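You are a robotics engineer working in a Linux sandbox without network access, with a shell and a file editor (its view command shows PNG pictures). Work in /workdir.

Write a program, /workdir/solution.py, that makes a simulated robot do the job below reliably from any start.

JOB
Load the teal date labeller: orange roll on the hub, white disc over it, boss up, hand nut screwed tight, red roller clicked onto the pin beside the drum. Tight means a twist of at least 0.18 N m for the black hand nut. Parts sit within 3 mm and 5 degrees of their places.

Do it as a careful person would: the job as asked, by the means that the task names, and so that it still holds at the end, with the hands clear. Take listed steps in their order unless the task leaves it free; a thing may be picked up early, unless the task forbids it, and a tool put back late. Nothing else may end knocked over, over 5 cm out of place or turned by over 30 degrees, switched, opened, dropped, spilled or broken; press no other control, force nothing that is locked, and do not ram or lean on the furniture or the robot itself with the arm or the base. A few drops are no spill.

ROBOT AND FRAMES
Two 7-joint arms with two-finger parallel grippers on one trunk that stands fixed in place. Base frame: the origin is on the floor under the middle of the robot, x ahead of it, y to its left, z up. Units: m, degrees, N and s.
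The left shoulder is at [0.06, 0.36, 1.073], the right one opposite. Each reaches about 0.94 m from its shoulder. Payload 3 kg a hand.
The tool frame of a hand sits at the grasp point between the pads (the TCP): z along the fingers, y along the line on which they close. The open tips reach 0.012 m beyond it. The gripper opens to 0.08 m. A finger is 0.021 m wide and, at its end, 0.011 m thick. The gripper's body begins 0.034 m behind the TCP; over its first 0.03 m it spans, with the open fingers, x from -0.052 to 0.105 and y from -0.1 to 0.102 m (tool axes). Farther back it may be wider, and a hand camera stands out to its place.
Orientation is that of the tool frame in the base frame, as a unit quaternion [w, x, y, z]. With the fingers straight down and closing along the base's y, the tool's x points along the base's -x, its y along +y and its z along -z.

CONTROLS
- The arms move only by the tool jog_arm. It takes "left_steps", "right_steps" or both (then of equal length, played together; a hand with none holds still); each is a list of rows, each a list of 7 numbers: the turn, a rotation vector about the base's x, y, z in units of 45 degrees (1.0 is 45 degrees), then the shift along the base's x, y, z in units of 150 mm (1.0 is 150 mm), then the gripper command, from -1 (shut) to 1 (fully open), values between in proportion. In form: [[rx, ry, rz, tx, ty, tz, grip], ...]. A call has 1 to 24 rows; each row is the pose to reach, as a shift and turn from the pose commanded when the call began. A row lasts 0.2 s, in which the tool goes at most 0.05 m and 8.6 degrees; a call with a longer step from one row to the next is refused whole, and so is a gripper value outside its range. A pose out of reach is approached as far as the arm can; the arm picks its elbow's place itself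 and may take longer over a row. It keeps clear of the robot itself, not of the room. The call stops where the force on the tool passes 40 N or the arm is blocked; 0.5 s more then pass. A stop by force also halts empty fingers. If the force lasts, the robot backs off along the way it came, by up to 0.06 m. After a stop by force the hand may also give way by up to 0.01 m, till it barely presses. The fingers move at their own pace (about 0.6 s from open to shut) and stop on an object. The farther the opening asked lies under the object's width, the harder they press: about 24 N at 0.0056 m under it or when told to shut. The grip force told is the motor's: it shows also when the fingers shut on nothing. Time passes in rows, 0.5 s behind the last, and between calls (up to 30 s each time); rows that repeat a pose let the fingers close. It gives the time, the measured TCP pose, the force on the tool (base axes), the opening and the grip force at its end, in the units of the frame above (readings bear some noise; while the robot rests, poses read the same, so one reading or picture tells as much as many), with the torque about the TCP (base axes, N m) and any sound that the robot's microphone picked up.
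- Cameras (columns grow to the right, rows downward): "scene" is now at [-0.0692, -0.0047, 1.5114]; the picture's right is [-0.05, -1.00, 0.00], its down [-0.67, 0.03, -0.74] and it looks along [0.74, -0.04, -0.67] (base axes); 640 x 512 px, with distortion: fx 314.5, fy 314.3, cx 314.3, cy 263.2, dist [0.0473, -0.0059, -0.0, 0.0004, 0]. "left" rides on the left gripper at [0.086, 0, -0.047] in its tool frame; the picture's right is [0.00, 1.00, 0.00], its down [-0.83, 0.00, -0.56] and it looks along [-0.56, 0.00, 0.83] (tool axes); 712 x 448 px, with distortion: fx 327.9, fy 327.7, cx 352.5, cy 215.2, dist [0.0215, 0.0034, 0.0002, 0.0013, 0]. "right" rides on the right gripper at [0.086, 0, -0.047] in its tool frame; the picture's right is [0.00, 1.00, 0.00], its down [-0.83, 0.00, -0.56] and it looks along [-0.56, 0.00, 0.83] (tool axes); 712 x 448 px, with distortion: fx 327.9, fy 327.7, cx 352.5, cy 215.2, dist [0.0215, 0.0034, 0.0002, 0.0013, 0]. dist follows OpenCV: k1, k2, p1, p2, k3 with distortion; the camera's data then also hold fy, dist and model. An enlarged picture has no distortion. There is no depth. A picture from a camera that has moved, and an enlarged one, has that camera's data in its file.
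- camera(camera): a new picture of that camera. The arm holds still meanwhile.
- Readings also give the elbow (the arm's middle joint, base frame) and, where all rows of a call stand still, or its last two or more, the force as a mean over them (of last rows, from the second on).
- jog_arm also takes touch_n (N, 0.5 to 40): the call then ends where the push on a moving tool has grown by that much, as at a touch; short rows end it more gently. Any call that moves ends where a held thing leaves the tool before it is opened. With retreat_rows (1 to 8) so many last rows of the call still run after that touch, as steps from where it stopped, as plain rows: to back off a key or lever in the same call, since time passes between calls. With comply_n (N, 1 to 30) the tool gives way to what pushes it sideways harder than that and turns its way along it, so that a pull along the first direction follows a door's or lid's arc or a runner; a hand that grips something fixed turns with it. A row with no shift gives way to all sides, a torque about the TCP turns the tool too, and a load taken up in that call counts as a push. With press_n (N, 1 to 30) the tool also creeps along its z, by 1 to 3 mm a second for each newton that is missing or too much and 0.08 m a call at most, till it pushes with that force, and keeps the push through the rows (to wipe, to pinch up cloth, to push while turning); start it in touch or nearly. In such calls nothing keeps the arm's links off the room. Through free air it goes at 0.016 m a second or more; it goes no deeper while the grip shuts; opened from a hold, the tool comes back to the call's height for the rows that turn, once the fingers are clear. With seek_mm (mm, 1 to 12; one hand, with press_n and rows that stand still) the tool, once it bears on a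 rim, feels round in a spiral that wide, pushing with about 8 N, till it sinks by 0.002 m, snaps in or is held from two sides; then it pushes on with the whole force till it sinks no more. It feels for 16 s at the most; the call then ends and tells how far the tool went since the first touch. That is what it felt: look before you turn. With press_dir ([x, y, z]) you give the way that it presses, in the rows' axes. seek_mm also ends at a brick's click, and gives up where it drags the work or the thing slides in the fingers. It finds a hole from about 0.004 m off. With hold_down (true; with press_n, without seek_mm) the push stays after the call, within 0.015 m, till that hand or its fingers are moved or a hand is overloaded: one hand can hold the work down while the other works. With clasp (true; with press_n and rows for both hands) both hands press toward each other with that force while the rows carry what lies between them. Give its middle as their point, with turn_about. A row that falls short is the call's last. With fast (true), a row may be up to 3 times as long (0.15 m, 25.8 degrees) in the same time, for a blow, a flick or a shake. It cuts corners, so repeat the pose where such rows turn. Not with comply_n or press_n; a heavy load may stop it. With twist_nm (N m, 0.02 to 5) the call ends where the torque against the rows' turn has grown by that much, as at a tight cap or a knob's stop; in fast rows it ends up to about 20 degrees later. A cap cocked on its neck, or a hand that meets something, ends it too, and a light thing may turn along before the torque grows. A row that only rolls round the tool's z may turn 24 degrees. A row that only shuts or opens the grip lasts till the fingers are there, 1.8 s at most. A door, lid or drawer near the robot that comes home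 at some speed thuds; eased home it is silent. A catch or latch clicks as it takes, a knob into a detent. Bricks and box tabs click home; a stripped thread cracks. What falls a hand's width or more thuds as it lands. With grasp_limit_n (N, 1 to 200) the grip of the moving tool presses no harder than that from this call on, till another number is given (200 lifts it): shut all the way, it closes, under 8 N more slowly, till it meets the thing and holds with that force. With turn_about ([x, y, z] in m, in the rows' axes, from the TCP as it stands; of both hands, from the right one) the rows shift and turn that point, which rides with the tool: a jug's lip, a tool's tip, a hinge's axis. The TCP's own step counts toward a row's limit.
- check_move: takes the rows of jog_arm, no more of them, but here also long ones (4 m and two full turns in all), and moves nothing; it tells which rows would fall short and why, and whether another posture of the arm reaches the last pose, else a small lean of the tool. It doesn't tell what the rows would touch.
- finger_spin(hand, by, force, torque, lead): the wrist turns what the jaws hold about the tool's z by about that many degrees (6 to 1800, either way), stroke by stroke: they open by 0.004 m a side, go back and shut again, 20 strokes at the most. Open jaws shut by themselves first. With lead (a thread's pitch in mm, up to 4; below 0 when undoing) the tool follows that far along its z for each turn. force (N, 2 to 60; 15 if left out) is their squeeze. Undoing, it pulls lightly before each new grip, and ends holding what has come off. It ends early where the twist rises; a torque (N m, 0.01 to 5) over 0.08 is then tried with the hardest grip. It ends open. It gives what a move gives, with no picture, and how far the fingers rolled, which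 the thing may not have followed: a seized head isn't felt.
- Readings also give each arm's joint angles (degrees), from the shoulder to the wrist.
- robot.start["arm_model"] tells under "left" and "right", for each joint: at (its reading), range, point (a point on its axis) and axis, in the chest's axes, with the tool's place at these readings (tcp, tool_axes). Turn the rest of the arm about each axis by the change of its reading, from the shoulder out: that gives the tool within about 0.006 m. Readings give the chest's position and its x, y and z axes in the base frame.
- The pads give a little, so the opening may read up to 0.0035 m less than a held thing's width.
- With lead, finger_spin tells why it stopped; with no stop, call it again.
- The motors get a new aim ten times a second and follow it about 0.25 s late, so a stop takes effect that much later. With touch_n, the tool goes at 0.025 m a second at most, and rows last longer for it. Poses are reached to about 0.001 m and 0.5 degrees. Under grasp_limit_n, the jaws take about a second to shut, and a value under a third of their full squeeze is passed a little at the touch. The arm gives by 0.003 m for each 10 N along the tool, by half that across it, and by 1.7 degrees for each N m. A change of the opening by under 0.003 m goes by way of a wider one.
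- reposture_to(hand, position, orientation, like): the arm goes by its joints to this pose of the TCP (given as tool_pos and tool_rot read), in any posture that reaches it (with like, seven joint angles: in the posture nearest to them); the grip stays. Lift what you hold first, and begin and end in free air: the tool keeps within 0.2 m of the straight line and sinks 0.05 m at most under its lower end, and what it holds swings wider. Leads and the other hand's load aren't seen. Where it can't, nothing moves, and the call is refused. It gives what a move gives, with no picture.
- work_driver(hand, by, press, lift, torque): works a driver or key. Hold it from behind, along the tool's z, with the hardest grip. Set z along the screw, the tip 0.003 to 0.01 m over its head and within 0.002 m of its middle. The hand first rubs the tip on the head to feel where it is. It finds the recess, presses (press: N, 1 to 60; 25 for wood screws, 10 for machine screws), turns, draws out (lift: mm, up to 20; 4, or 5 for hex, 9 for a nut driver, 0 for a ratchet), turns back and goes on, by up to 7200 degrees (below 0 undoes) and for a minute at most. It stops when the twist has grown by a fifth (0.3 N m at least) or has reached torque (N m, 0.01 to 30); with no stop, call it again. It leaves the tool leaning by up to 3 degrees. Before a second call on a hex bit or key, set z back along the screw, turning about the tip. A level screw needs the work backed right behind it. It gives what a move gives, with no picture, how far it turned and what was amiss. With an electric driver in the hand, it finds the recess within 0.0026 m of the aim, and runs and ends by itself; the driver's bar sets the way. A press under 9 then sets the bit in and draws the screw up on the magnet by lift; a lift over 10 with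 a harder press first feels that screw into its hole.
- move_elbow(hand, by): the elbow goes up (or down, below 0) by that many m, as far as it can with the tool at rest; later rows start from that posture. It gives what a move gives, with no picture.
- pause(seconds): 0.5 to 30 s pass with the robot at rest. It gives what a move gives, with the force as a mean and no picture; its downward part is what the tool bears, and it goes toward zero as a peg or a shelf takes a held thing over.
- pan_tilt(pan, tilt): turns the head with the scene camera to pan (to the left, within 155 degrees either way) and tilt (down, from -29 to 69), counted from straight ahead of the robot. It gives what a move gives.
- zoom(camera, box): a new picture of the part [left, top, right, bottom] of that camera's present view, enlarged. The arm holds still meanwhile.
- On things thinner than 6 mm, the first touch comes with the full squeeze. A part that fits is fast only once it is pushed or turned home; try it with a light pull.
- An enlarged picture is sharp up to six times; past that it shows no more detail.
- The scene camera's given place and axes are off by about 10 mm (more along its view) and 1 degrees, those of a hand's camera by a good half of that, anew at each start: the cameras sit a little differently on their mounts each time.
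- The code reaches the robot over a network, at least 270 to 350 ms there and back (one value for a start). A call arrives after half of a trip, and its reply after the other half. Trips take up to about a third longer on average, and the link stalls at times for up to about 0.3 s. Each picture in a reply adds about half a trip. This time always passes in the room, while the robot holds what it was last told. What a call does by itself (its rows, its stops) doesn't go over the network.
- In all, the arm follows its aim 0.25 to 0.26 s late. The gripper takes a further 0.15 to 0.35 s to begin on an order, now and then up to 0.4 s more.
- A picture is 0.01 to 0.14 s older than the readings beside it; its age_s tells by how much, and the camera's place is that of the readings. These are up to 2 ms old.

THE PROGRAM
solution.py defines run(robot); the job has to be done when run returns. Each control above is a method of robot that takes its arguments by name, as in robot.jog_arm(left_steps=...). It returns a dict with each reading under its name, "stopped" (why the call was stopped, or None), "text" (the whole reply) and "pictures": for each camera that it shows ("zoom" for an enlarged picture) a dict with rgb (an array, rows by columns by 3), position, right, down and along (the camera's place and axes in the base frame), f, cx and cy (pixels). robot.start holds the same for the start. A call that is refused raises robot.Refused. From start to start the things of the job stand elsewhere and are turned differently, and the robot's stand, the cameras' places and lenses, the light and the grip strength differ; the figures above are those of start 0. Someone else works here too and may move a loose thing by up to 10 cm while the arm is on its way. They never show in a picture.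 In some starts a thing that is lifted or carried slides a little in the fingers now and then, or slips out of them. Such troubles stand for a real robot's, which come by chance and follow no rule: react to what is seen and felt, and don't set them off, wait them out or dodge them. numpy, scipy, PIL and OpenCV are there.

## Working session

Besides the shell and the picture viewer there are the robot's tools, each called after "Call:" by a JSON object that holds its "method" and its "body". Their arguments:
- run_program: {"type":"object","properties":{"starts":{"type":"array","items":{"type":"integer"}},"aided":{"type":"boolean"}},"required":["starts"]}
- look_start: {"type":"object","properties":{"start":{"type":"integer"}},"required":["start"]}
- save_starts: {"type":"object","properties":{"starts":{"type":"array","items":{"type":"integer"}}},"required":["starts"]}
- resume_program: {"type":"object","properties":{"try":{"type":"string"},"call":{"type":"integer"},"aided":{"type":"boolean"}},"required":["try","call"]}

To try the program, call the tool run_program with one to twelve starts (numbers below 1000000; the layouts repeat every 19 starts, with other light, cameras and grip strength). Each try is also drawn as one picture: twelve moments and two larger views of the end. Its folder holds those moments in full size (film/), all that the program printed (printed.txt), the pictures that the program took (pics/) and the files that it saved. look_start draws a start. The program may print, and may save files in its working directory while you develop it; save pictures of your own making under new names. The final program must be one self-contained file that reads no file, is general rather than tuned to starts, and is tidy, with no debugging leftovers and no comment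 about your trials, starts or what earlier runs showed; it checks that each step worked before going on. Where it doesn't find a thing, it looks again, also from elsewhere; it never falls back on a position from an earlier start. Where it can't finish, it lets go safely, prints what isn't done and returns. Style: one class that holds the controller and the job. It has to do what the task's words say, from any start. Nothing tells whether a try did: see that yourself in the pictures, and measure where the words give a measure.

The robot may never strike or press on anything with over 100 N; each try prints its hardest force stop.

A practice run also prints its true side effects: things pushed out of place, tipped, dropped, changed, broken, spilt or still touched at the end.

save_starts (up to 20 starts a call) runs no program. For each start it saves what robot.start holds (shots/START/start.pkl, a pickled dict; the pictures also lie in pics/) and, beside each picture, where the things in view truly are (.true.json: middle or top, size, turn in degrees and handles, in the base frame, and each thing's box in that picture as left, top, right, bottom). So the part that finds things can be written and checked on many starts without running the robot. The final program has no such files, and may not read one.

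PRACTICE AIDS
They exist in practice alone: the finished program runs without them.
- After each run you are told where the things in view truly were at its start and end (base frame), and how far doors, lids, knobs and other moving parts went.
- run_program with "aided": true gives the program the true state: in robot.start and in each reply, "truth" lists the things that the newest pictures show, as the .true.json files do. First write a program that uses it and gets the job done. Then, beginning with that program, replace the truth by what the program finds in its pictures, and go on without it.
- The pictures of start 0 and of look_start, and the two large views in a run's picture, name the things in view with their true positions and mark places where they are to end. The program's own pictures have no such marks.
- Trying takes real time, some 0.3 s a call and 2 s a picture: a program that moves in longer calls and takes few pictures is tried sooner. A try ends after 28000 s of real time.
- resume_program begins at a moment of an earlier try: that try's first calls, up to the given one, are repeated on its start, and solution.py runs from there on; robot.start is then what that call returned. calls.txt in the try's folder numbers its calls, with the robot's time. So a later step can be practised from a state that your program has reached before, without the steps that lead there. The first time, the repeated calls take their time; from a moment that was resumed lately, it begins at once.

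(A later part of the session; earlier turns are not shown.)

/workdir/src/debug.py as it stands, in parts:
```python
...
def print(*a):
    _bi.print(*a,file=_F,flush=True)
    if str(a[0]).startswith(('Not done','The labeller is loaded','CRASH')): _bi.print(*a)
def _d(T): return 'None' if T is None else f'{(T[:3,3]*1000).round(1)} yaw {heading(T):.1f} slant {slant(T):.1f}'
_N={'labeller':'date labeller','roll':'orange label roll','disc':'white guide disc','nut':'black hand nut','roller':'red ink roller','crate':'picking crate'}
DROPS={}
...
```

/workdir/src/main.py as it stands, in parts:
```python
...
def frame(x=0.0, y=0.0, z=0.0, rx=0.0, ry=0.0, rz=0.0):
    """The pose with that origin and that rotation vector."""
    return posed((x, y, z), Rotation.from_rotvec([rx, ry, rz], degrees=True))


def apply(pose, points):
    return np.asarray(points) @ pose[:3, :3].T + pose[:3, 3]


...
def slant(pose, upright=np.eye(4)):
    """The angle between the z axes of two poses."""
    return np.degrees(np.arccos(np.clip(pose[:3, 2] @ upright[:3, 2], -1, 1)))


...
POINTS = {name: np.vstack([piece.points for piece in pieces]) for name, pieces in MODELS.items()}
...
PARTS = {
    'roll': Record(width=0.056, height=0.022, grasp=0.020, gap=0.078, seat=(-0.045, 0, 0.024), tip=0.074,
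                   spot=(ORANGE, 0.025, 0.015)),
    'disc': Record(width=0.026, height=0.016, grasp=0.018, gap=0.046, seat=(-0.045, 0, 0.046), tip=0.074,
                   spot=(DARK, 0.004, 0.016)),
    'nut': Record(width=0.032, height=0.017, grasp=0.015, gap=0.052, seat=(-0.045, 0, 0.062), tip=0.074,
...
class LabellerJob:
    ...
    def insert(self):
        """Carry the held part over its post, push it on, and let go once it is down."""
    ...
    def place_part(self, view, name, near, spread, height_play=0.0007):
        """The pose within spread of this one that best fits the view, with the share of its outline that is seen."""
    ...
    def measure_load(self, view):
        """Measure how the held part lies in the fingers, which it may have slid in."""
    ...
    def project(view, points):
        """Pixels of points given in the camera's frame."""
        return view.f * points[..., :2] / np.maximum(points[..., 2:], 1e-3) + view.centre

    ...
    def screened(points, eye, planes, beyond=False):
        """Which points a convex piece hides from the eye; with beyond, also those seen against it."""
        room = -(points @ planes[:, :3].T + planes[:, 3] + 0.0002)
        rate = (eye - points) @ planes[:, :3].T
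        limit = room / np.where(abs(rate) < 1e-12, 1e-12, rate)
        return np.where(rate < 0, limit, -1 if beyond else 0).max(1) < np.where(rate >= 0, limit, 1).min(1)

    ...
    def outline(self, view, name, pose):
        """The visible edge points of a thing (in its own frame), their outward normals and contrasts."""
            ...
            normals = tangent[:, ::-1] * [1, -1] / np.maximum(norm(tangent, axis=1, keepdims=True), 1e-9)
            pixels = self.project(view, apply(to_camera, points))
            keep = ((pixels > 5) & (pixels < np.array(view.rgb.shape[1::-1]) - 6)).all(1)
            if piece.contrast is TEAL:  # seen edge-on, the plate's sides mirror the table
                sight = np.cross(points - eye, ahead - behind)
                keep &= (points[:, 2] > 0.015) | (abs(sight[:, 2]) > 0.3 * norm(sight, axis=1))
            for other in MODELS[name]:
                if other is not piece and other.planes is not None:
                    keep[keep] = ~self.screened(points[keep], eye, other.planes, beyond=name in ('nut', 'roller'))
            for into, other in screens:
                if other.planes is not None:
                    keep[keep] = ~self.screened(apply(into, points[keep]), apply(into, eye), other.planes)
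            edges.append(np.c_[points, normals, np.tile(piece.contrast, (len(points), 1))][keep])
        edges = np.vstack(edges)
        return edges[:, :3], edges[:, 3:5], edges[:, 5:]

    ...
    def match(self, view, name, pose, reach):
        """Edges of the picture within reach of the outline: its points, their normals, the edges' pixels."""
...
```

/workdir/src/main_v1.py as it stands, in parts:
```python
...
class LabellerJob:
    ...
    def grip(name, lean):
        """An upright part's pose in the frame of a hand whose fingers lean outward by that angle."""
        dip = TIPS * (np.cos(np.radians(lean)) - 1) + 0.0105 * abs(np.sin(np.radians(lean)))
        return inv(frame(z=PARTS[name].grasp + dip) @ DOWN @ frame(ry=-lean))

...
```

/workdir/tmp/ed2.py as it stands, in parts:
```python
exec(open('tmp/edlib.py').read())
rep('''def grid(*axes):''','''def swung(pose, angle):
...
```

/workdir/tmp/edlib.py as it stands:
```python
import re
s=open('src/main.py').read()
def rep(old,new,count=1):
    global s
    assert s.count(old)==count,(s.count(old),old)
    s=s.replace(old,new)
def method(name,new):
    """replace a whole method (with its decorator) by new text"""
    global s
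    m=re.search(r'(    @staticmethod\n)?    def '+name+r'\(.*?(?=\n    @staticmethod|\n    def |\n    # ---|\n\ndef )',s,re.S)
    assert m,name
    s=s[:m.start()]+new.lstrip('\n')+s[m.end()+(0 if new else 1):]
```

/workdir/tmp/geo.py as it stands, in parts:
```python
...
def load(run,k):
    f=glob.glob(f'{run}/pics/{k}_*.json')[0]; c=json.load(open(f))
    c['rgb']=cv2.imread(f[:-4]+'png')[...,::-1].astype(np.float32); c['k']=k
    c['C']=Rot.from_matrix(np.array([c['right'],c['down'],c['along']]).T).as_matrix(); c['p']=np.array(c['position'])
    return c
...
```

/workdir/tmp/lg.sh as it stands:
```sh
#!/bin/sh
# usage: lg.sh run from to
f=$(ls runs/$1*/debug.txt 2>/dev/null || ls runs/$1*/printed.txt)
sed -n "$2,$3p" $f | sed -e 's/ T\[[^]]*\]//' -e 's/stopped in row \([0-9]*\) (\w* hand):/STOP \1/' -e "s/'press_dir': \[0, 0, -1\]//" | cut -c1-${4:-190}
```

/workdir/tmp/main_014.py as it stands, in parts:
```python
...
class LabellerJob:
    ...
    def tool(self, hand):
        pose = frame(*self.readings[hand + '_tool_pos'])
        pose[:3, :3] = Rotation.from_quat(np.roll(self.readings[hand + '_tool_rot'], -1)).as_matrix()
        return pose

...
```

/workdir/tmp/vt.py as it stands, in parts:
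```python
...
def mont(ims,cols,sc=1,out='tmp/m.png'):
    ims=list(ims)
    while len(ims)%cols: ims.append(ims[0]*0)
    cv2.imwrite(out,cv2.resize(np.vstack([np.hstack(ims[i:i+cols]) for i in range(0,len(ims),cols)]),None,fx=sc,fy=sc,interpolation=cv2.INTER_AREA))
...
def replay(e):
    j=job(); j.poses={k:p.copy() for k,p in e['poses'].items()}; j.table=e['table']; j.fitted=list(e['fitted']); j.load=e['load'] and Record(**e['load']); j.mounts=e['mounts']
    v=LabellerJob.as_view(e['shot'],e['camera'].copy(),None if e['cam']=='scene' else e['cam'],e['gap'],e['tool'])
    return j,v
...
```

View /workdir/tmp/m.png

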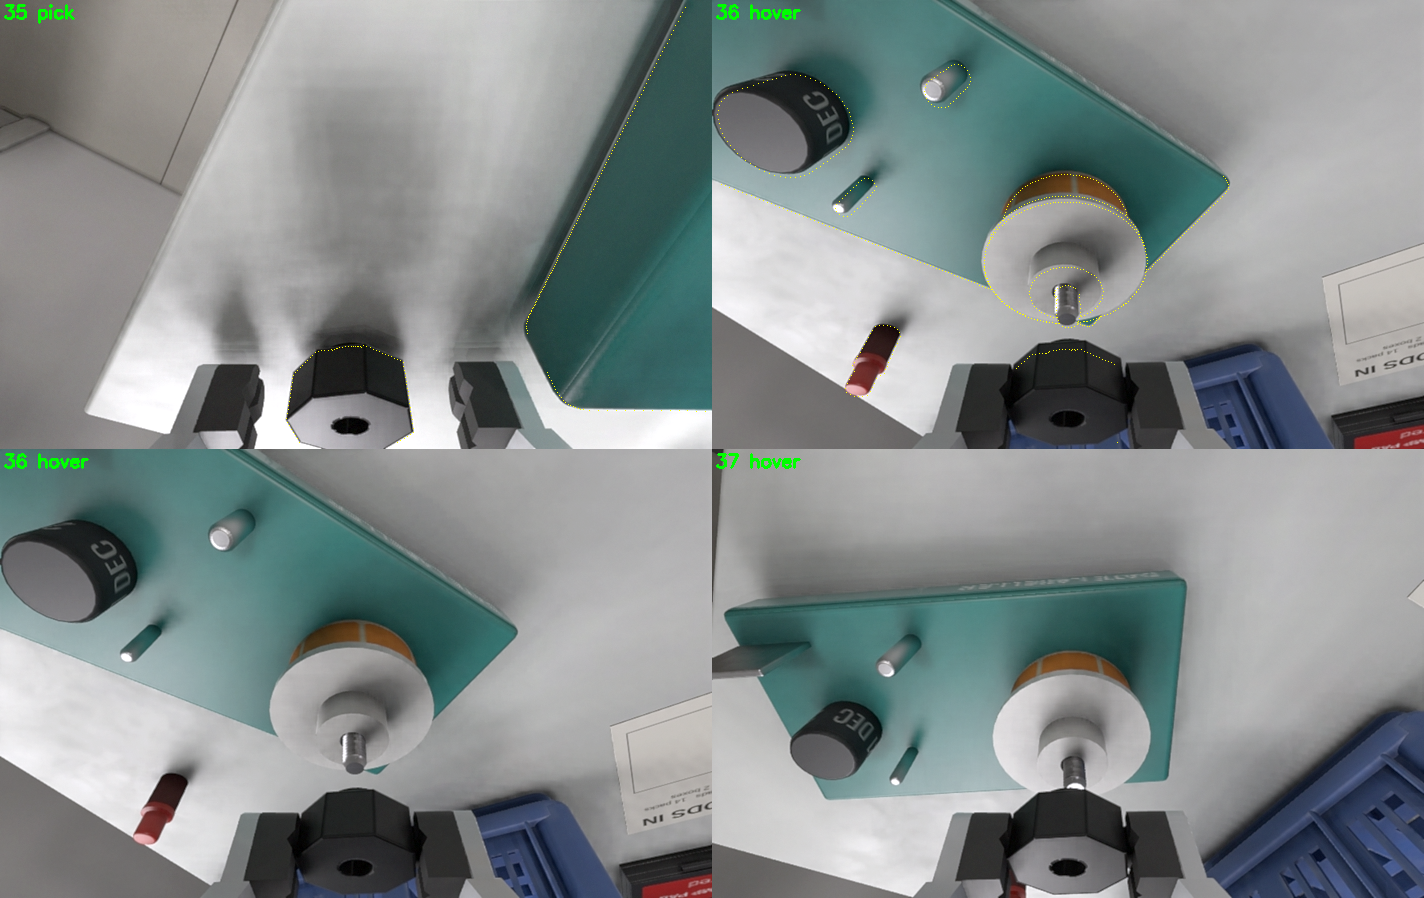

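```bash
cd /workdir && tmp/lg.sh 021_start49 196 300 200
```

```text
   c119 t234.1 l n16  at [ 649.8 -129.  1068.2] yaw -54 err [-0.4 -2.3 -2.3] 0.5 F[0.8, -0.3, -0.9] gap 0.0521 0.1  
   c120 t235.8 l n4  at [ 661.4 -132.8  918.6] yaw -55 err [3.5 0.2 3.2] 0.4 F[-0.7, -0.4, 0.0] gap 0.0521 0.1  
  LOOK 34 c121 left pick
  fit nut [place_part] [ 658.2 -132.9  850.2] yaw 22.8 slant 0.0 share 1.00 moved [ 0.2  0.1 -0.2] truth [0.658, -0.134, 0.858] yaw -67.0 tilt 0 [0.85, 0.867]
   c122 t238.0 l n3  at [ 656.  -132.7  881.6] yaw -54 err [-2.2  0.2 -1.6] 0.4 F[0.2, 0.0, 1.2] gap 0.0521 0.0  
   c123 t239.1 l n1  at [ 657.9 -133.6  883.1] yaw -54 err [-0.3 -0.7 -0.1] 0.4 F[0.5, -0.4, 0.2] gap 0.0521 0.0  
   c124 t240.7 l n1 {'touch_n': 4} at [ 659.2 -132.5  866.7] yaw -55 err [1.  0.4 1.5] 0.5 F[0.1, -0.8, -0.2] gap 0.0521 0.0  
  LOOK 35 c125 left pick
  fit nut [place_part] [ 657.7 -132.5  850.3] yaw 22.5 slant 0.0 share 0.85 moved [0.5 0.4 0.1] truth [0.658, -0.134, 0.858] yaw -67.0 tilt 0 [0.85, 0.867]
   c126 t242.4 l n1  at [ 658.9 -133.4  864.9] yaw -54 err [ 1.2 -0.9 -0.4] 0.3 F[0.0, -0.2, -0.2] gap 0.0521 0.0  
   c127 t243.5 l n1  at [ 658.  -132.3  866. ] yaw -54 err [0.3 0.2 0.7] 0.2 F[0.7, -0.5, -0.5] gap 0.0521 0.0  
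   c128 t245.6 l n2  at [ 657.5 -131.8  865.7] yaw -54 err [-0.5  0.5 -0.3] 0.0 F[0.2, 0.6, -0.1] gap 0.0304 23.0  
   c129 t247.7 l n3 {'touch_n': 10} at [ 657.5 -133.7  893.9] yaw -54 err [-0.2 -1.2 -1.1] 0.2 F[0.7, -0.2, 0.1] gap 0.0303 22.4  
   c130 t249.4 l n4  at [ 657.4 -132.6  953.9] yaw -54 err [-0.1  1.1 -0. ] 0.0 F[0.1, 0.7, -0.8] gap 0.0303 22.7  
   c131 t252.2 l n10  at [769.   26.5 955.7] yaw -26 err [ 0.1 -1.3  1.8] 0.6 F[0.1, -0.2, 0.9] gap 0.0303 22.6  
  LOOK 36 c132 left hover
  fit nut [measure_load] [768.5  26.7 937.9] yaw 49.8 slant 0.6 share 0.38 moved [-0.5  0.4 -1.8] truth [0.771, 0.025, 0.945] yaw -41.0 tilt 2 [0.936, 0.954]
  fit nut [measure_load] [776.1  23.1 932.9] yaw 51.6 slant 6.3 share 0.66 moved [-0.4  0.5  1.2] truth [0.771, 0.025, 0.945] yaw -41.0 tilt 2 [0.936, 0.954]
  LOAD nut change [-7.7  0.3  6.7] [ 0.2 -6.6 -0.5] now [-8.5  0.3 22.1]
  fit labeller [follow_labeller] [730.1   3.2 850.5] yaw -147.4 slant 0.0 share 0.89 moved [-1.5 -0.1  0. ] truth [0.731, 0.002, 0.887] yaw -147.0 tilt 0 [0.85, 0.924]
  fit nut [measure_load] [775.7  23.5 933.5] yaw 52.2 slant 7.2 share 0.69 moved [-0.4  0.4  0.5] truth [0.771, 0.025, 0.945] yaw -41.0 tilt 2 [0.936, 0.954]
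  fit nut [measure_load] [772.   25.2 940.2] yaw 50.7 slant 20.6 share 0.80 moved [-0.   0.1  0.3] truth [0.771, 0.025, 0.945] yaw -41.0 tilt 2 [0.936, 0.954]
  LOAD nut change [ 4.6  0.1 -7.2] [  0.2 -14.3   0.1] now [-3.8  0.4 14.9]
   c133 t255.8 l n17  at [767.4  28.5 954.4] yaw -55 err [ 0.8  2.2 -0.7] 71.7 F[0.2, -0.4, -0.4] gap 0.0303 22.4  {'left hand out of reach, approached as far as the arm can': 'row 6 (row 6: the arm i
   c134 t257.1 l n12  at [764.4  29.3 954.2] yaw -61 err [-2.2  3.   0.4] 65.6 F[0.0, -0.1, 0.1] gap 0.0303 22.9  {'left hand out of reach, approached as far as the arm can': 'row 2 (row 2: the arm is
  LOOK 37 c135 left hover
  fit nut [measure_load] [764.3  28.6 938.9] yaw 16.0 slant 12.7 share 0.80 moved [-0.   0.3  0.1] truth [0.765, 0.029, 0.944] yaw -76.0 tilt 7 [0.933, 0.954]
  fit labeller [follow_labeller] [730.1   3.5 850.5] yaw -147.4 slant 0.0 share 0.93 moved [0.1 0.3 0. ] truth [0.731, 0.002, 0.887] yaw -147.0 tilt 0 [0.85, 0.924]
  fit nut [measure_load] [764.2  29.  938.8] yaw 16.5 slant 12.1 share 0.75 moved [-0.1  0.3 -0. ] truth [0.765, 0.029, 0.944] yaw -76.0 tilt 7 [0.933, 0.954]
  fit nut [measure_load] [762.7  31.4 937.2] yaw 14.1 slant 2.2 share 0.80 moved [-0.1  0.  -0.6] truth [0.765, 0.029, 0.944] yaw -76.0 tilt 7 [0.933, 0.954]
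  LOAD nut change [ 2.9 -0.1  2.1] [-0.4 14.8  2.2] now [-0.6  0.4 16.8]
   c136 t259.2 l n1  at [755.1  33.2 955.8] yaw -61 err [ 1.  -0.9  0.5] 0.1 F[0.3, -0.8, -0.1] gap 0.0303 22.8  
   c137 t260.6 l n11  at [760.4  31.5 955.2] yaw -77 err [-6.6  4.  -0.1] 57.8 F[0.3, -0.4, -0.8] gap 0.0303 22.4  {'left hand out of reach, approached as far as the arm can': 'row 3 (row 3: joint 4 a
   c138 t261.9 l n8  at [763.2  30.1 956.2] yaw -85 err [-3.8  2.6  0.9] 50.5 F[-0.2, 0.2, -1.0] gap 0.0303 22.2  {'left hand out of reach, approached as far as the arm can': 'row 2 (row 2: joint 4 at
  LOOK 38 c139 left hover
  fit labeller [follow_labeller] [730.2   3.4 850.5] yaw -147.4 slant 0.0 share 0.93 moved [ 0.1 -0.1  0. ] truth [0.731, 0.002, 0.887] yaw -147.0 tilt 0 [0.85, 0.924]
   c140 t263.9 l n7 {'touch_n': 4} at [765.   28.7 955.6] yaw -92 err [-2.3  1.1  6.9] 43.2 F[0.2, 0.1, -0.4] gap 0.0303 22.1  {'left hand out of reach, approached as far as the arm can': 'row 2 (row 
  LOOK 39 c141 left hover
  fit nut [measure_load] [763.6  29.9 937.5] yaw -18.2 slant 3.0 share 0.86 moved [-0.1 -0.6 -0.9] truth [0.765, 0.028, 0.945] yaw -107.0 tilt 7 [0.935, 0.956]
  LOAD nut change [-0.7 -0.1  0.8] [ 0.   1.5 -0. ] now [-1.7  0.3 18. ]
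  fit labeller [follow_labeller] [730.2   3.5 850.5] yaw -147.5 slant 0.0 share 0.93 moved [-0.1  0.1  0. ] truth [0.731, 0.002, 0.887] yaw -147.0 tilt 0 [0.85, 0.924]
  fit nut [measure_load] [763.7  29.8 937.1] yaw -18.4 slant 3.5 share 0.80 moved [ 0.  -0.2 -0.4] truth [0.765, 0.028, 0.945] yaw -107.0 tilt 7 [0.935, 0.956]
   c142 t265.8 l n7 {'touch_n': 4} at [767.7  27.5 953.9] yaw -98 err [-0.6 -1.2  9. ] 37.2 F[0.0, 0.4, 0.1] gap 0.0303 22.9  {'left hand out of reach, approached as far as the arm can': 'row 2 (row 2
  LOOK 40 c143 left hover
  fit nut [measure_load] [766.3  28.4 935.5] yaw -24.3 slant 3.3 share 0.73 moved [ 0.1 -0.  -0. ] truth [0.767, 0.026, 0.944] yaw -113.0 tilt 6 [0.934, 0.954]
  LOAD nut change [ 4.6  0.2 -1.9] [-0.5  5.4  1. ] now [ 2.7  0.6 16.5]
  fit labeller [follow_labeller] [730.2   3.7 850.5] yaw -147.5 slant 0.0 share 0.89 moved [0.  0.2 0. ] truth [0.731, 0.002, 0.887] yaw -147.0 tilt 0 [0.85, 0.924]
  fit nut [measure_load] [767.3  32.7 937.6] yaw -26.4 slant 8.9 share 1.00 moved [ 0.2 -0.  -0.4] truth [0.767, 0.026, 0.944] yaw -113.0 tilt 6 [0.934, 0.954]
   c144 t269.3 l n11  at [771.2  26.  955.5] yaw -52 err [ 1.6 -0.5  0. ] 26.7 F[-0.6, -0.6, -0.3] gap 0.0303 23.1  {'left hand out of reach, approached as far as the arm can': 'row 8 (row 8: joint 4 
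   c145 t270.6 l n5  at [772.9  25.8 955.8] yaw -47 err [ 3.3 -0.7  0.3] 21.7 F[0.5, -0.2, 0.2] gap 0.0303 22.7  {'left hand out of reach, approached as far as the arm can': 'row 2 (row 2: joint 4 at 
  LOOK 41 c146 left hover
  fit nut [measure_load] [770.8  28.4 938.5] yaw 25.3 slant 3.6 share 0.78 moved [ 0.1 -0.2 -0. ] truth [0.774, 0.024, 0.945] yaw -62.0 tilt 1 [0.936, 0.954]
  fit nut [measure_load] [774.7  24.2 935.8] yaw 27.9 slant 2.1 share 0.72 moved [-0.4  0.3  0.5] truth [0.774, 0.024, 0.945] yaw -62.0 tilt 1 [0.936, 0.954]
  fit labeller [follow_labeller] [730.2   3.4 850.5] yaw -147.4 slant 0.0 share 0.89 moved [ 0.1 -0.2  0. ] truth [0.731, 0.002, 0.887] yaw -147.0 tilt 0 [0.85, 0.924]
  fit nut [measure_load] [770.9  28.4 938.2] yaw 24.8 slant 3.7 share 0.75 moved [ 0.  -0.  -0.2] truth [0.774, 0.024, 0.945] yaw -62.0 tilt 1 [0.936, 0.954]
  fit nut [measure_load] [774.8  24.1 935.5] yaw 28.0 slant 2.0 share 0.72 moved [-0.4  0.4  0.2] truth [0.774, 0.024, 0.945] yaw -62.0 tilt 1 [0.936, 0.954]
   c147 t273.2 l n4 {'touch_n': 4} at [774.6  24.  953.2] yaw -41 err [ 5.4 -2.6  4.5] 16.4 F[0.0, -0.2, 0.3] gap 0.0303 22.5  {'left hand out of reach, approached as far as the arm can': 'row 2 (row 
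  LOOK 42 c148 left hover
  fit nut [measure_load] [772.8  26.4 937.3] yaw 31.1 slant 2.3 share 0.85 moved [-0.2  0.2  0.6] truth [0.776, 0.023, 0.943] yaw -56.0 tilt 1 [0.935, 0.952]
  fit labeller [follow_labeller] [730.3   3.1 850.5] yaw -147.3 slant 0.0 share 0.91 moved [ 0.1 -0.3  0. ] truth [0.731, 0.002, 0.887] yaw -147.0 tilt 0 [0.85, 0.924]
   c149 t274.9 l n3 {'touch_n': 4} at [776.   24.5 952.4] yaw -39 err [ 6.1 -1.6  9.1] 13.8 F[-0.2, 0.7, -0.5] gap 0.0303 22.3  {'left hand out of reach, approached as far as the arm can': 'row 1 (row
  LOOK 43 c150 left hover
  fit labeller [follow_labeller] [730.6   3.3 850.5] yaw -147.3 slant 0.0 share 0.91 moved [0.3 0.2 0. ] truth [0.731, 0.002, 0.887] yaw -147.0 tilt 0 [0.85, 0.924]
   c151 t276.8 l n6 {'touch_n': 4} at [776.   23.8 949.6] yaw -36 err [ 5.9 -2.6 12.3] 11.5 F[-0.5, -0.2, 0.8] gap 0.0303 22.2  {'left hand out of reach, approached as far as the arm can': 'row 2 (row
   c152 t280.1 l n12 {'press_n': 10, , 'comply_n': 2} at [777.   22.9 942.9] yaw -36 err [ 1.  -0.9 -6.7] 0.2 F[-0.9, 0.0, 9.9] gap 0.0303 22.9  
   c153 t283.1 l n2 {'press_n': 10, , 'seek_mm': 3} at [778.3  21.2 937.7] yaw -36 err [ 1.3 -1.7 -5.2] 0.3 F[-0.6, -0.1, 0.6] gap 0.0303 22.0 STOP 2 it sank and bears again, or is held from {'the lef
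  LOOK 44 c154 left insert
  fit nut [measure_load] [776.7  22.8 921.3] yaw 36.3 slant 2.3 share 0.68 moved [ 0.4 -0.2  0.2] truth [0.78, 0.02, 0.928] yaw -52.0 tilt 1 [0.919, 0.937]
  fit nut [measure_load] [784.3  17.1 918.4] yaw 38.6 slant 12.1 share 0.68 moved [-0.3  0.3 -0.7] truth [0.78, 0.02, 0.928] yaw -52.0 tilt 1 [0.919, 0.937]
  fit labeller [follow_labeller] [730.2   3.4 850.5] yaw -147.3 slant 0.0 share 0.86 moved [-0.4  0.1  0. ] truth [0.731, 0.002, 0.887] yaw -147.0 tilt 0 [0.85, 0.924]
  fit nut [measure_load] [776.9  22.8 921.1] yaw 36.6 slant 1.9 share 0.68 moved [ 0.2 -0.1 -0.1] truth [0.78, 0.02, 0.928] yaw -52.0 tilt 1 [0.919, 0.937]
  fit nut [measure_load] [777.7  22.2 925.7] yaw 36.6 slant 17.0 share 0.78 moved [-0.4  0.3  0.2] truth [0.78, 0.02, 0.928] yaw -52.0 tilt 1 [0.919, 0.937]
  LOAD nut change [-1.3 -0.  -4.4] [ -0.  -19.2  -0.7] now [ 1.1  0.7 12.1]
The nut has not gone home; lifting it again.
   c155 t285.9 l n1 {'touch_n': 8} at [777.9  20.7 947.9] yaw -36 err [-0.3 -0.5 -0.7] 0.0 F[-0.2, 0.2, -0.1] gap 0.0303 22.8  
   c156 t289.8 l n18  at [773.7  25.8 948.9] yaw 0 err [ 3.9 -6.  -0.9] 75.0 F[0.0, 1.0, -0.2] gap 0.0303 23.0  {'left hand out of reach, approached as far as the arm can': 'row 7 (row 7: the arm is s
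   c157 t293.6 l n12  at [769.5  31.1 949.8] yaw 75 err [-0.3 -0.7 -0. ] 0.3 F[0.0, -0.5, -0.3] gap 0.0303 22.6  
  LOOK 45 c158 left hover
  fit nut [measure_load] [769.4  29.  938.4] yaw 151.0 slant 0.9 share 0.64 moved [-0.1 -0.2 -0. ] truth [0.77, 0.03, 0.94] yaw 59.0 tilt 18 [0.926, 0.954]
  fit nut [measure_load] [770.1  31.3 928.3] yaw 148.0 slant 20.0 share 0.41 moved [-0.  -0.1 -0.2] truth [0.77, 0.03, 0.94] yaw 59.0 tilt 18 [0.926, 0.954]
  LOAD nut change [0.2 0.  0.1] [ 0.1  0.6 -2.6] now [ 1.3  0.8 12.2]
  fit labeller [follow_labeller] [731.1   3.3 850.5] yaw -147.4 slant 0.0 share 0.89 moved [ 1.  -0.1  0. ] truth [0.731, 0.002, 0.887] yaw -147.0 tilt 0 [0.85, 0.924]
  fit nut [measure_load] [769.2  28.7 938.5] yaw 152.2 slant 1.4 share 0.67 moved [-0.2 -0.4  0.1] truth [0.77, 0.03, 0.94] yaw 59.0 tilt 18 [0.926, 0.954]
  fit nut [measure_load] [768.   24.1 942.9] yaw 151.0 slant 6.1 share 0.56 moved [-0.1 -0.2 -0.2] truth [0.77, 0.03, 0.94] yaw 59.0 tilt 18 [0.926, 0.954]
   c159 t295.9 l n1 {'touch_n': 4} at [769.1  30.3 942.7] yaw 75 err [-1.8 -1.7 -0.1] 0.4 F[0.6, -0.4, -0.4] gap 0.0303 22.5  
  LOOK 46 c160 left hover
  fit nut [measure_load] [768.2  27.7 931.6] yaw 152.2 slant 0.8 share 0.75 moved [-0.1 -0.1  0.3] truth [0.769, 0.03, 0.932] yaw 58.0 tilt 17 [0.918, 0.946]
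  fit nut [measure_load] [768.   27.  932.5] yaw 154.0 slant 0.8 share 0.77 moved [-0.1 -0.2 -0. ] truth [0.769, 0.03, 0.932] yaw 58.0 tilt 17 [0.918, 0.946]
  fit labeller [follow_labeller] [730.9   3.2 850.5] yaw -147.4 slant 0.0 share 0.92 moved [-0.2 -0.1  0. ] truth [0.731, 0.002, 0.887] yaw -147.0 tilt 0 [0.85, 0.924]
  fit nut [measure_load] [768.1  27.3 931.6] yaw 153.8 slant 1.2 share 0.77 moved [-0.2 -0.4  0. ] truth [0.769, 0.03, 0.932] yaw 58.0 tilt 17 [0.918, 0.946]
  fit nut [measure_load] [767.6  25.1 928.7] yaw 148.8 slant 16.7 share 0.69 moved [ 0.1  0.2 -0.4] truth [0.769, 0.03, 0.932] yaw 58.0 tilt 17 [0.918, 0.946]
   c161 t298.3 l n1 {'touch_n': 4} at [768.9  29.8 941.6] yaw 75 err [-1.9 -2.5  4. ] 1.0 F[0.7, -1.0, 0.1] gap 0.0303 22.3 STOP 1 the force on the tool changed by as much 
  LOOK 47 c162 left hover
  fit nut [measure_load] [767.9  27.5 930.7] yaw 156.7 slant 1.6 share 0.74 moved [0.  0.1 0. ] truth [0.769, 0.029, 0.932] yaw 58.0 tilt 17 [0.918, 0.945]
  fit nut [measure_load] [769.   30.9 926.3] yaw 156.2 slant 1.4 share 0.77 moved [-0.1 -0.3 -0.2] truth [0.769, 0.029, 0.932] yaw 58.0 tilt 17 [0.918, 0.945]
  LOAD nut change [-0.1 -0.  -0.1] [ 0.   0.2 -3. ] now [ 2.2  0.9 12. ]
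  fit labeller [follow_labeller] [730.8   3.5 850.5] yaw -147.4 slant 0.0 share 0.91 moved [-0.1  0.2  0. ] truth [0.731, 0.002, 0.887] yaw -147.0 tilt 0 [0.85, 0.924]
  fit nut [measure_load] [767.9  27.3 930.6] yaw 157.6 slant 1.8 share 0.77 moved [-0.1 -0.2 -0.1] truth [0.769, 0.029, 0.932] yaw 58.0 tilt 17 [0.918, 0.945]
  fit nut [measure_load] [768.7  29.6 924.3] yaw 153.4 slant 10.8 share 0.69 moved [-0.1 -0.2 -0.2] truth [0.769, 0.029, 0.932] yaw 58.0 tilt 17 [0.918, 0.945]
   c163 t301.0 l n4 {'touch_n': 4} at [769.5  29.9 941.7] yaw 75 err [-1.  -2.8 10. ] 0.8 F[0.0, -0.7, -0.2] gap 0.0303 22.7 STOP 3 the force on the tool changed by as much 
   c164 t303.9 l n10 {'press_n': 10, , 'comply_n': 2} at [769.4  29.8 941.6] yaw 75 err [-0.1 -0.1 -0.1] 0.4 F[0.1, -1.5, 9.9] gap 0.0303 22.7  
   c165 t310.0 l n2 {'press_n': 10, , 'seek_mm': 3} at [770.3  29.1 941.7] yaw 75 err [ 0.9 -0.7  0.1] 1.1 F[-2.1, 1.9, 3.8] gap 0.0303 21.7 STOP 2 it sank and bears again, or is held from {'the left 
  LOOK 48 c166 left insert
  fit nut [measure_load] [769.3  26.6 930.7] yaw 157.5 slant 1.3 share 0.77 moved [0.  0.2 0.2] truth [0.77, 0.029, 0.931] yaw 58.0 tilt 16 [0.918, 0.945]
  fit nut [measure_load] [769.6  27.4 926.5] yaw 155.4 slant 9.7 share 0.75 moved [-0.  -0.  -0.2] truth [0.77, 0.029, 0.931] yaw 58.0 tilt 16 [0.918, 0.945]
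```

```bash
cd /workdir && ls runs | tr '\n' ' '; cat > tmp/held.py <<'EOF'
import sys,glob,pickle; sys.path.insert(0,'tmp')
from vt import *
out=[]
for f in sorted(glob.glob('runs/0[12]*/log.pkl')):
    try: log=pickle.load(open(f,'rb'))
    except Exception as e: continue
    if not isinstance(log,list) or not log or not isinstance(log[0],dict) or 'fitted' not in log[0]: continue
    for i,e in enumerate(log):
        if e.get('load') and e['load']['hand']==e['cam'] and e['who'] in('hover','insert'):
            e=dict(e); e['tag']=f"{f.split('/')[1]}:{i}"; e.pop('bare',None); out.append(e)
print(len(out), {n:sum(e['load']['name']==n for e in out) for n in PARTS})
for n in PARTS: pickle.dump([e for e in out if e['load']['name']==n],open(f'tmp/held_{n}.pkl','wb'))
EOF
python3 tmp/held.py; df -h . | tail -1; free -g | head -2; nproc
```

```text
002_start3 003_start0 004_start0 005_start0 006_start0 007_start0 008_start0 008_start11 008_start14 008_start3 009_start0 010_start0 011_start0 011_start2 012_start0 012_start2 013_start0 013_start1 013_start2 013_start4 014_start0 014_start1 014_start10 014_start11 014_start2 014_start3 014_start4 014_start5 014_start6 014_start7 014_start8 014_start9 015_start0 016_start0 017_start0 017_start3 017_start5 017_start6 017_start7 017_start9 018_start12 018_start13 018_start15 018_start16 018_start17 018_start18 018_start20 018_start21 018_start23 018_start27 018_start29 018_start30 019_start0 020_start13 021_start13 021_start15 021_start19 021_start20 021_start22 021_start28 021_start29 021_start36 021_start37 021_start49 021_start5 021_start6 633 {'roll': 238, 'disc': 130, 'nut': 155, 'roller': 110}
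/dev/vda        252G  5.2G   76G   7% /
               total        used        free      shared  buff/cache   available
Mem:               3           0           0           0           2           3
2
```

```bash
cd /workdir && cat > tmp/h2.py <<'EOF'
import sys,glob,pickle; sys.path.insert(0,'tmp')
from vt import *
n=sys.argv[1]; E=pickle.load(open(f'tmp/held_{n}.pkl','rb'))
seen=set(); ims=[]
for e in E:
    k=e['tag'].split(':')[0]
    if k in seen: continue
    seen.add(k); j,v=replay(e); h,w=v.rgb.shape[:2]
    im=(np.clip(v.rgb[...,::-1]*0.65,0,1)**0.7*255).astype(np.uint8)
    c=im[int(h*0.68):,int(w*0.36):int(w*0.64)].copy(); c=cv2.resize(c,(240,172)); cv2.putText(c,e['tag'][:3]+' '+e['tag'][9:],(2,12),0,0.4,(0,255,0),1); ims.append(c)
print(v.rgb.shape,v.f)
mont(ims[:36],6)
EOF
python3 tmp/h2.py nut
```

```text
(449, 712, 3) 332.0
```

View /workdir/tmp/m.png

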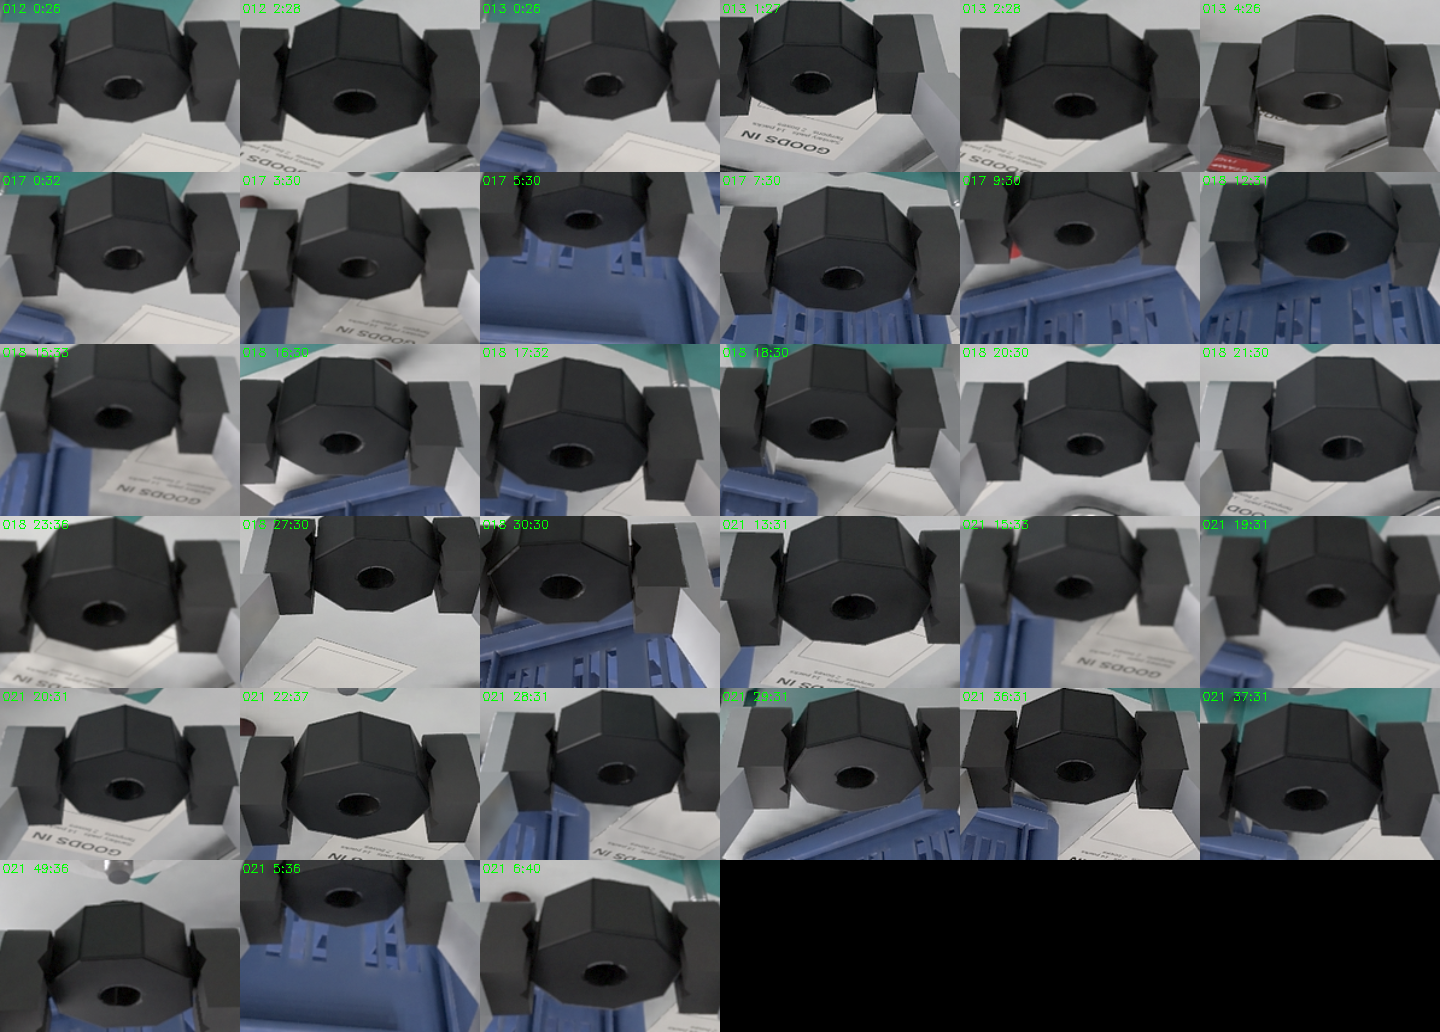

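```bash
cd /workdir && cat > tmp/e1.py <<'EOF'
exec(open('tmp/edlib.py').read())
rep("""                    keep[keep] = ~self.screened(points[keep], eye, other.planes, beyond=name in ('nut', 'roller'))""",
"""                    plain = name in ('nut', 'roller') and not piece.facing  # one colour: no edge shows against the rest
                    keep[keep] = ~self.screened(points[keep], eye, other.planes, beyond=plain)""")
open('src/main.py','w').write(s)
EOF
cp src/main.py src/main_v2.py; python3 tmp/e1.py
cat > tmp/h3.py <<'EOF'
import sys,glob,pickle; sys.path.insert(0,'tmp')
from vt import *
N={'roll':'orange label roll','disc':'white guide disc','nut':'black hand nut','roller':'red ink roller'}
n=sys.argv[1]; E=pickle.load(open(f'tmp/held_{n}.pkl','rb'))
last=None; rows=[]
for e in E:
    if len(sys.argv)>2 and not any(e['tag'].startswith(a) for a in sys.argv[2:]): continue
    k,i=e['tag'].split(':'); i=int(i); j,v=replay(e)
    if last and last[0]==k and last[1]==i-1: j.load.grip=last[2]
    g0=j.load.grip.copy(); shares=[]
    of=j.fit
    def f(*a,**kw):
        r=of(*a,**kw); shares.append(round(r[1],2)); return r
    j.fit=f
    try: j.measure_load(v); ok=''
    except RuntimeError: ok='FAIL'
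    last=(k,i,j.load.grip.copy()); P=v.tool@j.load.grip; t=e['truth'].get(N[n])
    pts=apply(P,POINTS[n]); mid=(pts.min(0)+pts.max(0))/2
    if not t: continue
    d=(mid-np.array(t['centre']))*1000; dl=v.tool[:3,:3].T@d
    rows.append((*dl,slant(P)-t['tilt'],shares[0]))
    if ok or abs(dl).max()>1.8 or abs(rows[-1][3])>3 or len(shares)>1: print(e['tag'],e['who'],ok,shares,'err(tool)',dl.round(1),'slant %.1f'%slant(P),t['tilt'])
r=np.array(rows); print(len(r),'mean',r.mean(0).round(2),'sd',r.std(0).round(2),'share pct',np.percentile(r[:,4],[2,10,50]))
EOF
python3 tmp/h3.py nut
```

```text
013_start1:29 hover  [np.float64(0.72), np.float64(0.92)] err(tool) [ 0.3  0.8 -0.9] slant 9.7 11
013_start4:27 insert  [np.float64(0.92)] err(tool) [-0.1  0.7 -2. ] slant 1.0 0
017_start0:32 hover  [np.float64(0.91)] err(tool) [-2.2  0.8 -0.5] slant 0.8 0
017_start3:35 hover  [np.float64(0.93)] err(tool) [-0.5 -0.7 -1.9] slant 0.2 1
017_start3:37 hover  [np.float64(0.93)] err(tool) [-0.3 -1.5 -2. ] slant 0.3 1
017_start3:38 hover  [np.float64(0.88)] err(tool) [-0.6 -1.6 -2.2] slant 0.4 1
017_start3:46 hover  [np.float64(0.95)] err(tool) [-0.6 -0.7 -2. ] slant 0.2 1
017_start3:49 hover  [np.float64(0.89)] err(tool) [-0.3 -1.2 -2. ] slant 0.3 1
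017_start3:52 hover  [np.float64(0.91)] err(tool) [-0.4 -0.7 -1.9] slant 0.4 1
017_start3:59 hover  [np.float64(0.9)] err(tool) [-0.7 -1.1 -1.9] slant 0.5 0
017_start3:61 insert  [np.float64(0.88)] err(tool) [-0.4 -1.5 -2.4] slant 1.3 0
017_start5:31 hover  [np.float64(0.93)] err(tool) [ 2.3 -0.3 -0.9] slant 0.7 1
017_start5:32 hover  [np.float64(0.95)] err(tool) [ 2.3 -0.1 -1.3] slant 0.2 2
017_start5:33 insert  [np.float64(0.91)] err(tool) [ 2.5  0.  -2.2] slant 1.8 0
018_start16:31 hover  [np.float64(0.87)] err(tool) [-0.2  0.2 -2.3] slant 0.1 1
018_start16:33 insert  [np.float64(0.9)] err(tool) [-0.6  0.9 -2.6] slant 0.6 0
018_start23:37 hover  [np.float64(0.92)] err(tool) [ 2.3 -0.7 -1.5] slant 0.2 0
018_start23:38 hover  [np.float64(0.93)] err(tool) [ 2.1 -0.7 -1. ] slant 0.5 1
018_start30:33 insert  [np.float64(0.92)] err(tool) [-1.4  0.3 -1.8] slant 0.8 0
021_start13:31 hover  [np.float64(0.98)] err(tool) [ 1.9 -0.6 -0.4] slant 0.3 0
021_start19:34 insert  [np.float64(0.94)] err(tool) [-0.2 -1.3 -1.8] slant 1.7 0
021_start49:36 hover  [np.float64(0.12), np.float64(0.87)] err(tool) [ 3.7  0.5 -1.3] slant 0.5 2
021_start49:37 hover  [np.float64(0.9)] err(tool) [ 3.  -0.8 -1.1] slant 6.0 7
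021_start49:38 hover  [np.float64(0.88)] err(tool) [ 2.7 -0.7 -0.6] slant 7.1 7
021_start49:39 hover  [np.float64(0.92)] err(tool) [ 2.  -1.1 -1.1] slant 6.3 7
021_start49:40 hover  [np.float64(0.9)] err(tool) [ 2.5 -0.7 -0.5] slant 5.6 6
021_start49:41 hover  [np.float64(0.85)] err(tool) [ 2.4  0.8 -0.7] slant 0.7 1
021_start49:43 hover  [np.float64(0.88)] err(tool) [ 2.5  0.3 -1.4] slant 1.0 1
021_start49:44 insert  [np.float64(0.77), np.float64(0.78)] err(tool) [ 1.5  0.3 -0.5] slant 0.7 1
021_start49:45 hover  [np.float64(0.86)] err(tool) [-1.3  0.3 -2.4] slant 18.4 18
021_start49:46 hover  [np.float64(0.92)] err(tool) [ 0.2 -0.  -3.2] slant 17.9 17
021_start49:47 hover  [np.float64(0.94)] err(tool) [-0.9  0.4 -2.7] slant 17.6 17
021_start49:48 insert  [np.float64(0.94)] err(tool) [-0.1 -0.1 -3.3] slant 17.0 16
021_start49:49 hover  [np.float64(0.96)] err(tool) [-0.3  0.8 -2.8] slant 16.1 15
021_start49:50 hover  [np.float64(0.92)] err(tool) [-0.1  0.  -2.6] slant 16.6 15
021_start49:51 hover  [np.float64(0.92)] err(tool) [-0.1  0.  -2.4] slant 16.3 15
021_start49:52 insert  [np.float64(0.93)] err(tool) [-0.7  0.2 -3.1] slant 16.5 15
021_start49:53 hover  [np.float64(0.93)] err(tool) [-0.8  0.2 -3.3] slant 15.8 15
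021_start49:54 hover  [np.float64(0.98)] err(tool) [ 3.4  1.2 -1.1] slant 4.1 3
021_start49:55 hover  [np.float64(0.99)] err(tool) [ 3.   1.4 -1.3] slant 2.7 2
021_start49:56 hover  [np.float64(0.97)] err(tool) [ 3.1  1.2 -1.6] slant 2.2 1
021_start49:57 insert  [np.float64(0.95)] err(tool) [ 2.3  0.9 -1.7] slant 1.4 0
021_start5:38 hover  [np.float64(0.97)] err(tool) [ 1.1 -0.8 -2. ] slant 1.7 0
021_start5:39 insert  [np.float64(0.98)] err(tool) [ 1.5 -0.5 -2.1] slant 1.9 0
155 mean [ 0.33  0.03 -1.19  0.31  0.94] sd [1.15 0.84 0.68 0.86 0.08] share pct [0.8316 0.89   0.94  ]
```

```bash
cd /workdir && cat > tmp/h4.py <<'EOF'
import sys,glob,pickle; sys.path.insert(0,'tmp')
from vt import *
N={'roll':'orange label roll','disc':'white guide disc','nut':'black hand nut','roller':'red ink roller'}
out=[]
for f in sorted(glob.glob('runs/01[3-9]*/log.pkl')+glob.glob('runs/02*/log.pkl')):
    log=pickle.load(open(f,'rb'))
    if not log or 'fitted' not in log[0]: continue
    for i,e in enumerate(log):
        if e['who'] in('pick','insert','tighten') and not e['load']:
            # which part is under the hand?
            best=None
            for n in PARTS:
                t=e['truth'].get(N[n])
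                if t and (e['who']!='tighten' or n=='nut'):
                    d=norm(np.array(t['centre'])[:2]-e['tool'][:2,3])-0.1*t['centre'][2]
                    if best is None or d<best[0]: best=(d,n,t)
            if best and best[0]<-0.06 and best[2]['tilt']<4:
                e=dict(e); e['tag']=f"{f.split('/')[1]}:{i}"; e['name']=best[1]; e.pop('bare',None); out.append(e)
print(len(out), {n:sum(e['name']==n for e in out) for n in PARTS})
for n in PARTS: pickle.dump([e for e in out if e['name']==n],open(f'tmp/close_{n}.pkl','wb'))
EOF
python3 tmp/h4.py
cat > tmp/h5.py <<'EOF'
import sys,glob,pickle; sys.path.insert(0,'tmp')
from vt import *
N={'roll':'orange label roll','disc':'white guide disc','nut':'black hand nut','roller':'red ink roller'}
for n in sys.argv[1:]:
    E=pickle.load(open(f'tmp/close_{n}.pkl','rb')); rows=[]
    for e in E:
        j,v=replay(e); t=e['truth'][N[n]]; c=np.array(t['centre'])
        near=frame(c[0],c[1],c[2]-PARTS[n].height/2+j.table-0.85)
        P,sh=j.place_part(v,n,near,0.006,0.004 if e['who']=='tighten' else 0.0007)
        d=v.tool[:3,:3].T@(P[:3,3]-near[:3,3])*1000; rows.append((*d,sh))
        if sh<0.72 or abs(d).max()>3: print(n,e['tag'],e['who'],'%.2f'%sh,d.round(1),'h %.0f'%((v.tool[2,3]-near[2,3])*1000))
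    r=np.array(rows); print(n,len(r),'mean',r.mean(0).round(2),'sd',r.std(0).round(2),'share pct',np.percentile(r[:,3],[2,10,50]))
EOF
python3 tmp/h5.py nut roll disc roller
```

```text
528 {'roll': 146, 'disc': 98, 'nut': 203, 'roller': 81}
nut 017_start3:29 pick 0.95 [-3.2 -0.4 -0.5] h 16
nut 017_start3:42 pick 0.95 [-3.2  0.1 -0.5] h 16
nut 017_start3:57 pick 0.95 [-3.1 -0.5 -0.5] h 16
nut 203 mean [-0.59  0.1   0.2   0.95] sd [1.04 0.86 0.39 0.05] share pct [0.8471 0.8738 0.9636]
roll 017_start3:13 pick 0.68 [-3.7 -0.4  0.2] h 19
roll 018_start16:13 pick 0.72 [-3.   0.4  0.5] h 20
roll 018_start20:13 pick 0.70 [0.4 0.9 0.1] h 21
roll 021_start22:14 pick 0.67 [-2.2  1.   0.5] h 20
roll 146 mean [-0.02  0.14 -0.02  0.85] sd [1.08 0.89 0.27 0.05] share pct [0.7157 0.7867 0.8491]
disc 98 mean [ 0.13  0.18 -0.26  0.88] sd [0.94 1.1  0.45 0.04] share pct [0.7848 0.8272 0.8849]
roller 81 mean [-0.23  0.21  0.23  0.97] sd [0.91 0.87 0.32 0.02] share pct [0.933  0.9412 0.9753]
```

```bash
cd /workdir && cat > tmp/h6.py <<'EOF'
import sys,glob,pickle; sys.path.insert(0,'tmp')
from vt import *
N={'roll':'orange label roll','disc':'white guide disc','nut':'black hand nut','roller':'red ink roller'}
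n=sys.argv[1]; E=pickle.load(open(f'tmp/close_{n}.pkl','rb')); ims=[]
for e in E:
    if e['tag'] not in sys.argv[2:]: continue
    j,v=replay(e); t=e['truth'][N[n]]; c=np.array(t['centre'])
    near=frame(c[0],c[1],c[2]-PARTS[n].height/2+j.table-0.85)
    P,sh=j.place_part(v,n,near,0.006)
    im=(np.clip(v.rgb[...,::-1]*0.65,0,1)**0.8*255).astype(np.uint8); im=cv2.resize(im,None,fx=2,fy=2)
    pts,nr,cn=j.outline(v,n,P); a,b,px,_=j.match(v,n,P,0.001)
    for u in j.project(v,apply(inv(v.camera)@P,pts)): cv2.circle(im,tuple(np.round(u*2+.5).astype(int)),1,(0,255,255),-1)
    for u in px: cv2.circle(im,tuple(np.round(u*2+.5).astype(int)),1,(255,0,0),-1)
    h,w=im.shape[:2]; im=im[h-420:,w//2-350:w//2+350].copy(); cv2.putText(im,f"{e['tag']} {sh:.2f}",(3,18),0,0.6,(0,255,0),2); ims.append(im)
mont(ims,2)
EOF
python3 tmp/h6.py roll 017_start3:13 018_start20:13 021_start22:14 021_start22:17; grep -n "LOOK 1[34] " -A3 runs/021_start22/debug.txt | cut -c1-200
```

```text
59:  LOOK 13 c42 left pick
60-  fit roll [place_part] [703.5 232.3 850.6] yaw -0.0 slant 0.0 share 0.79 moved [ 0.3 -0.4 -0.1] truth [0.703, 0.231, 0.861] yaw -132.0 tilt 0 [0.85, 0.872]
61-   c43 t93.1 l n3  at [703.4 232.2 888.2] yaw -11 err [-0.1 -0.1 -0.4] 0.5 F[-0.2, -0.5, -0.3] T[-0.01, -0.03, -0.01] gap 0.08 0.1  
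62-   c44 t94.7 l n1 {'touch_n': 4} at [704.  230.3 870.5] yaw -11 err [ 0.5 -2.  -0.1] 0.5 F[-0.2, -1.3, 0.2] T[0.04, 0.01, 0.01] gap 0.08 0.1  
63:  LOOK 14 c45 left pick
64-  fit roll [place_part] [703.4 232.  850.2] yaw -0.0 slant 0.0 share 0.58 moved [-0.  -0.2 -0.4] truth [0.703, 0.231, 0.861] yaw -132.0 tilt 0 [0.85, 0.872]
65-   c46 t97.0 l n4  at [703.7 231.1 920.5] yaw -11 err [-0.6  0.3  0. ] 0.1 F[-0.3, 0.8, -0.3] T[-0.01, 0.02, -0.03] gap 0.08 0.1  
66-Trying to put the roll on the hub: the roll is no longer where it was.
```

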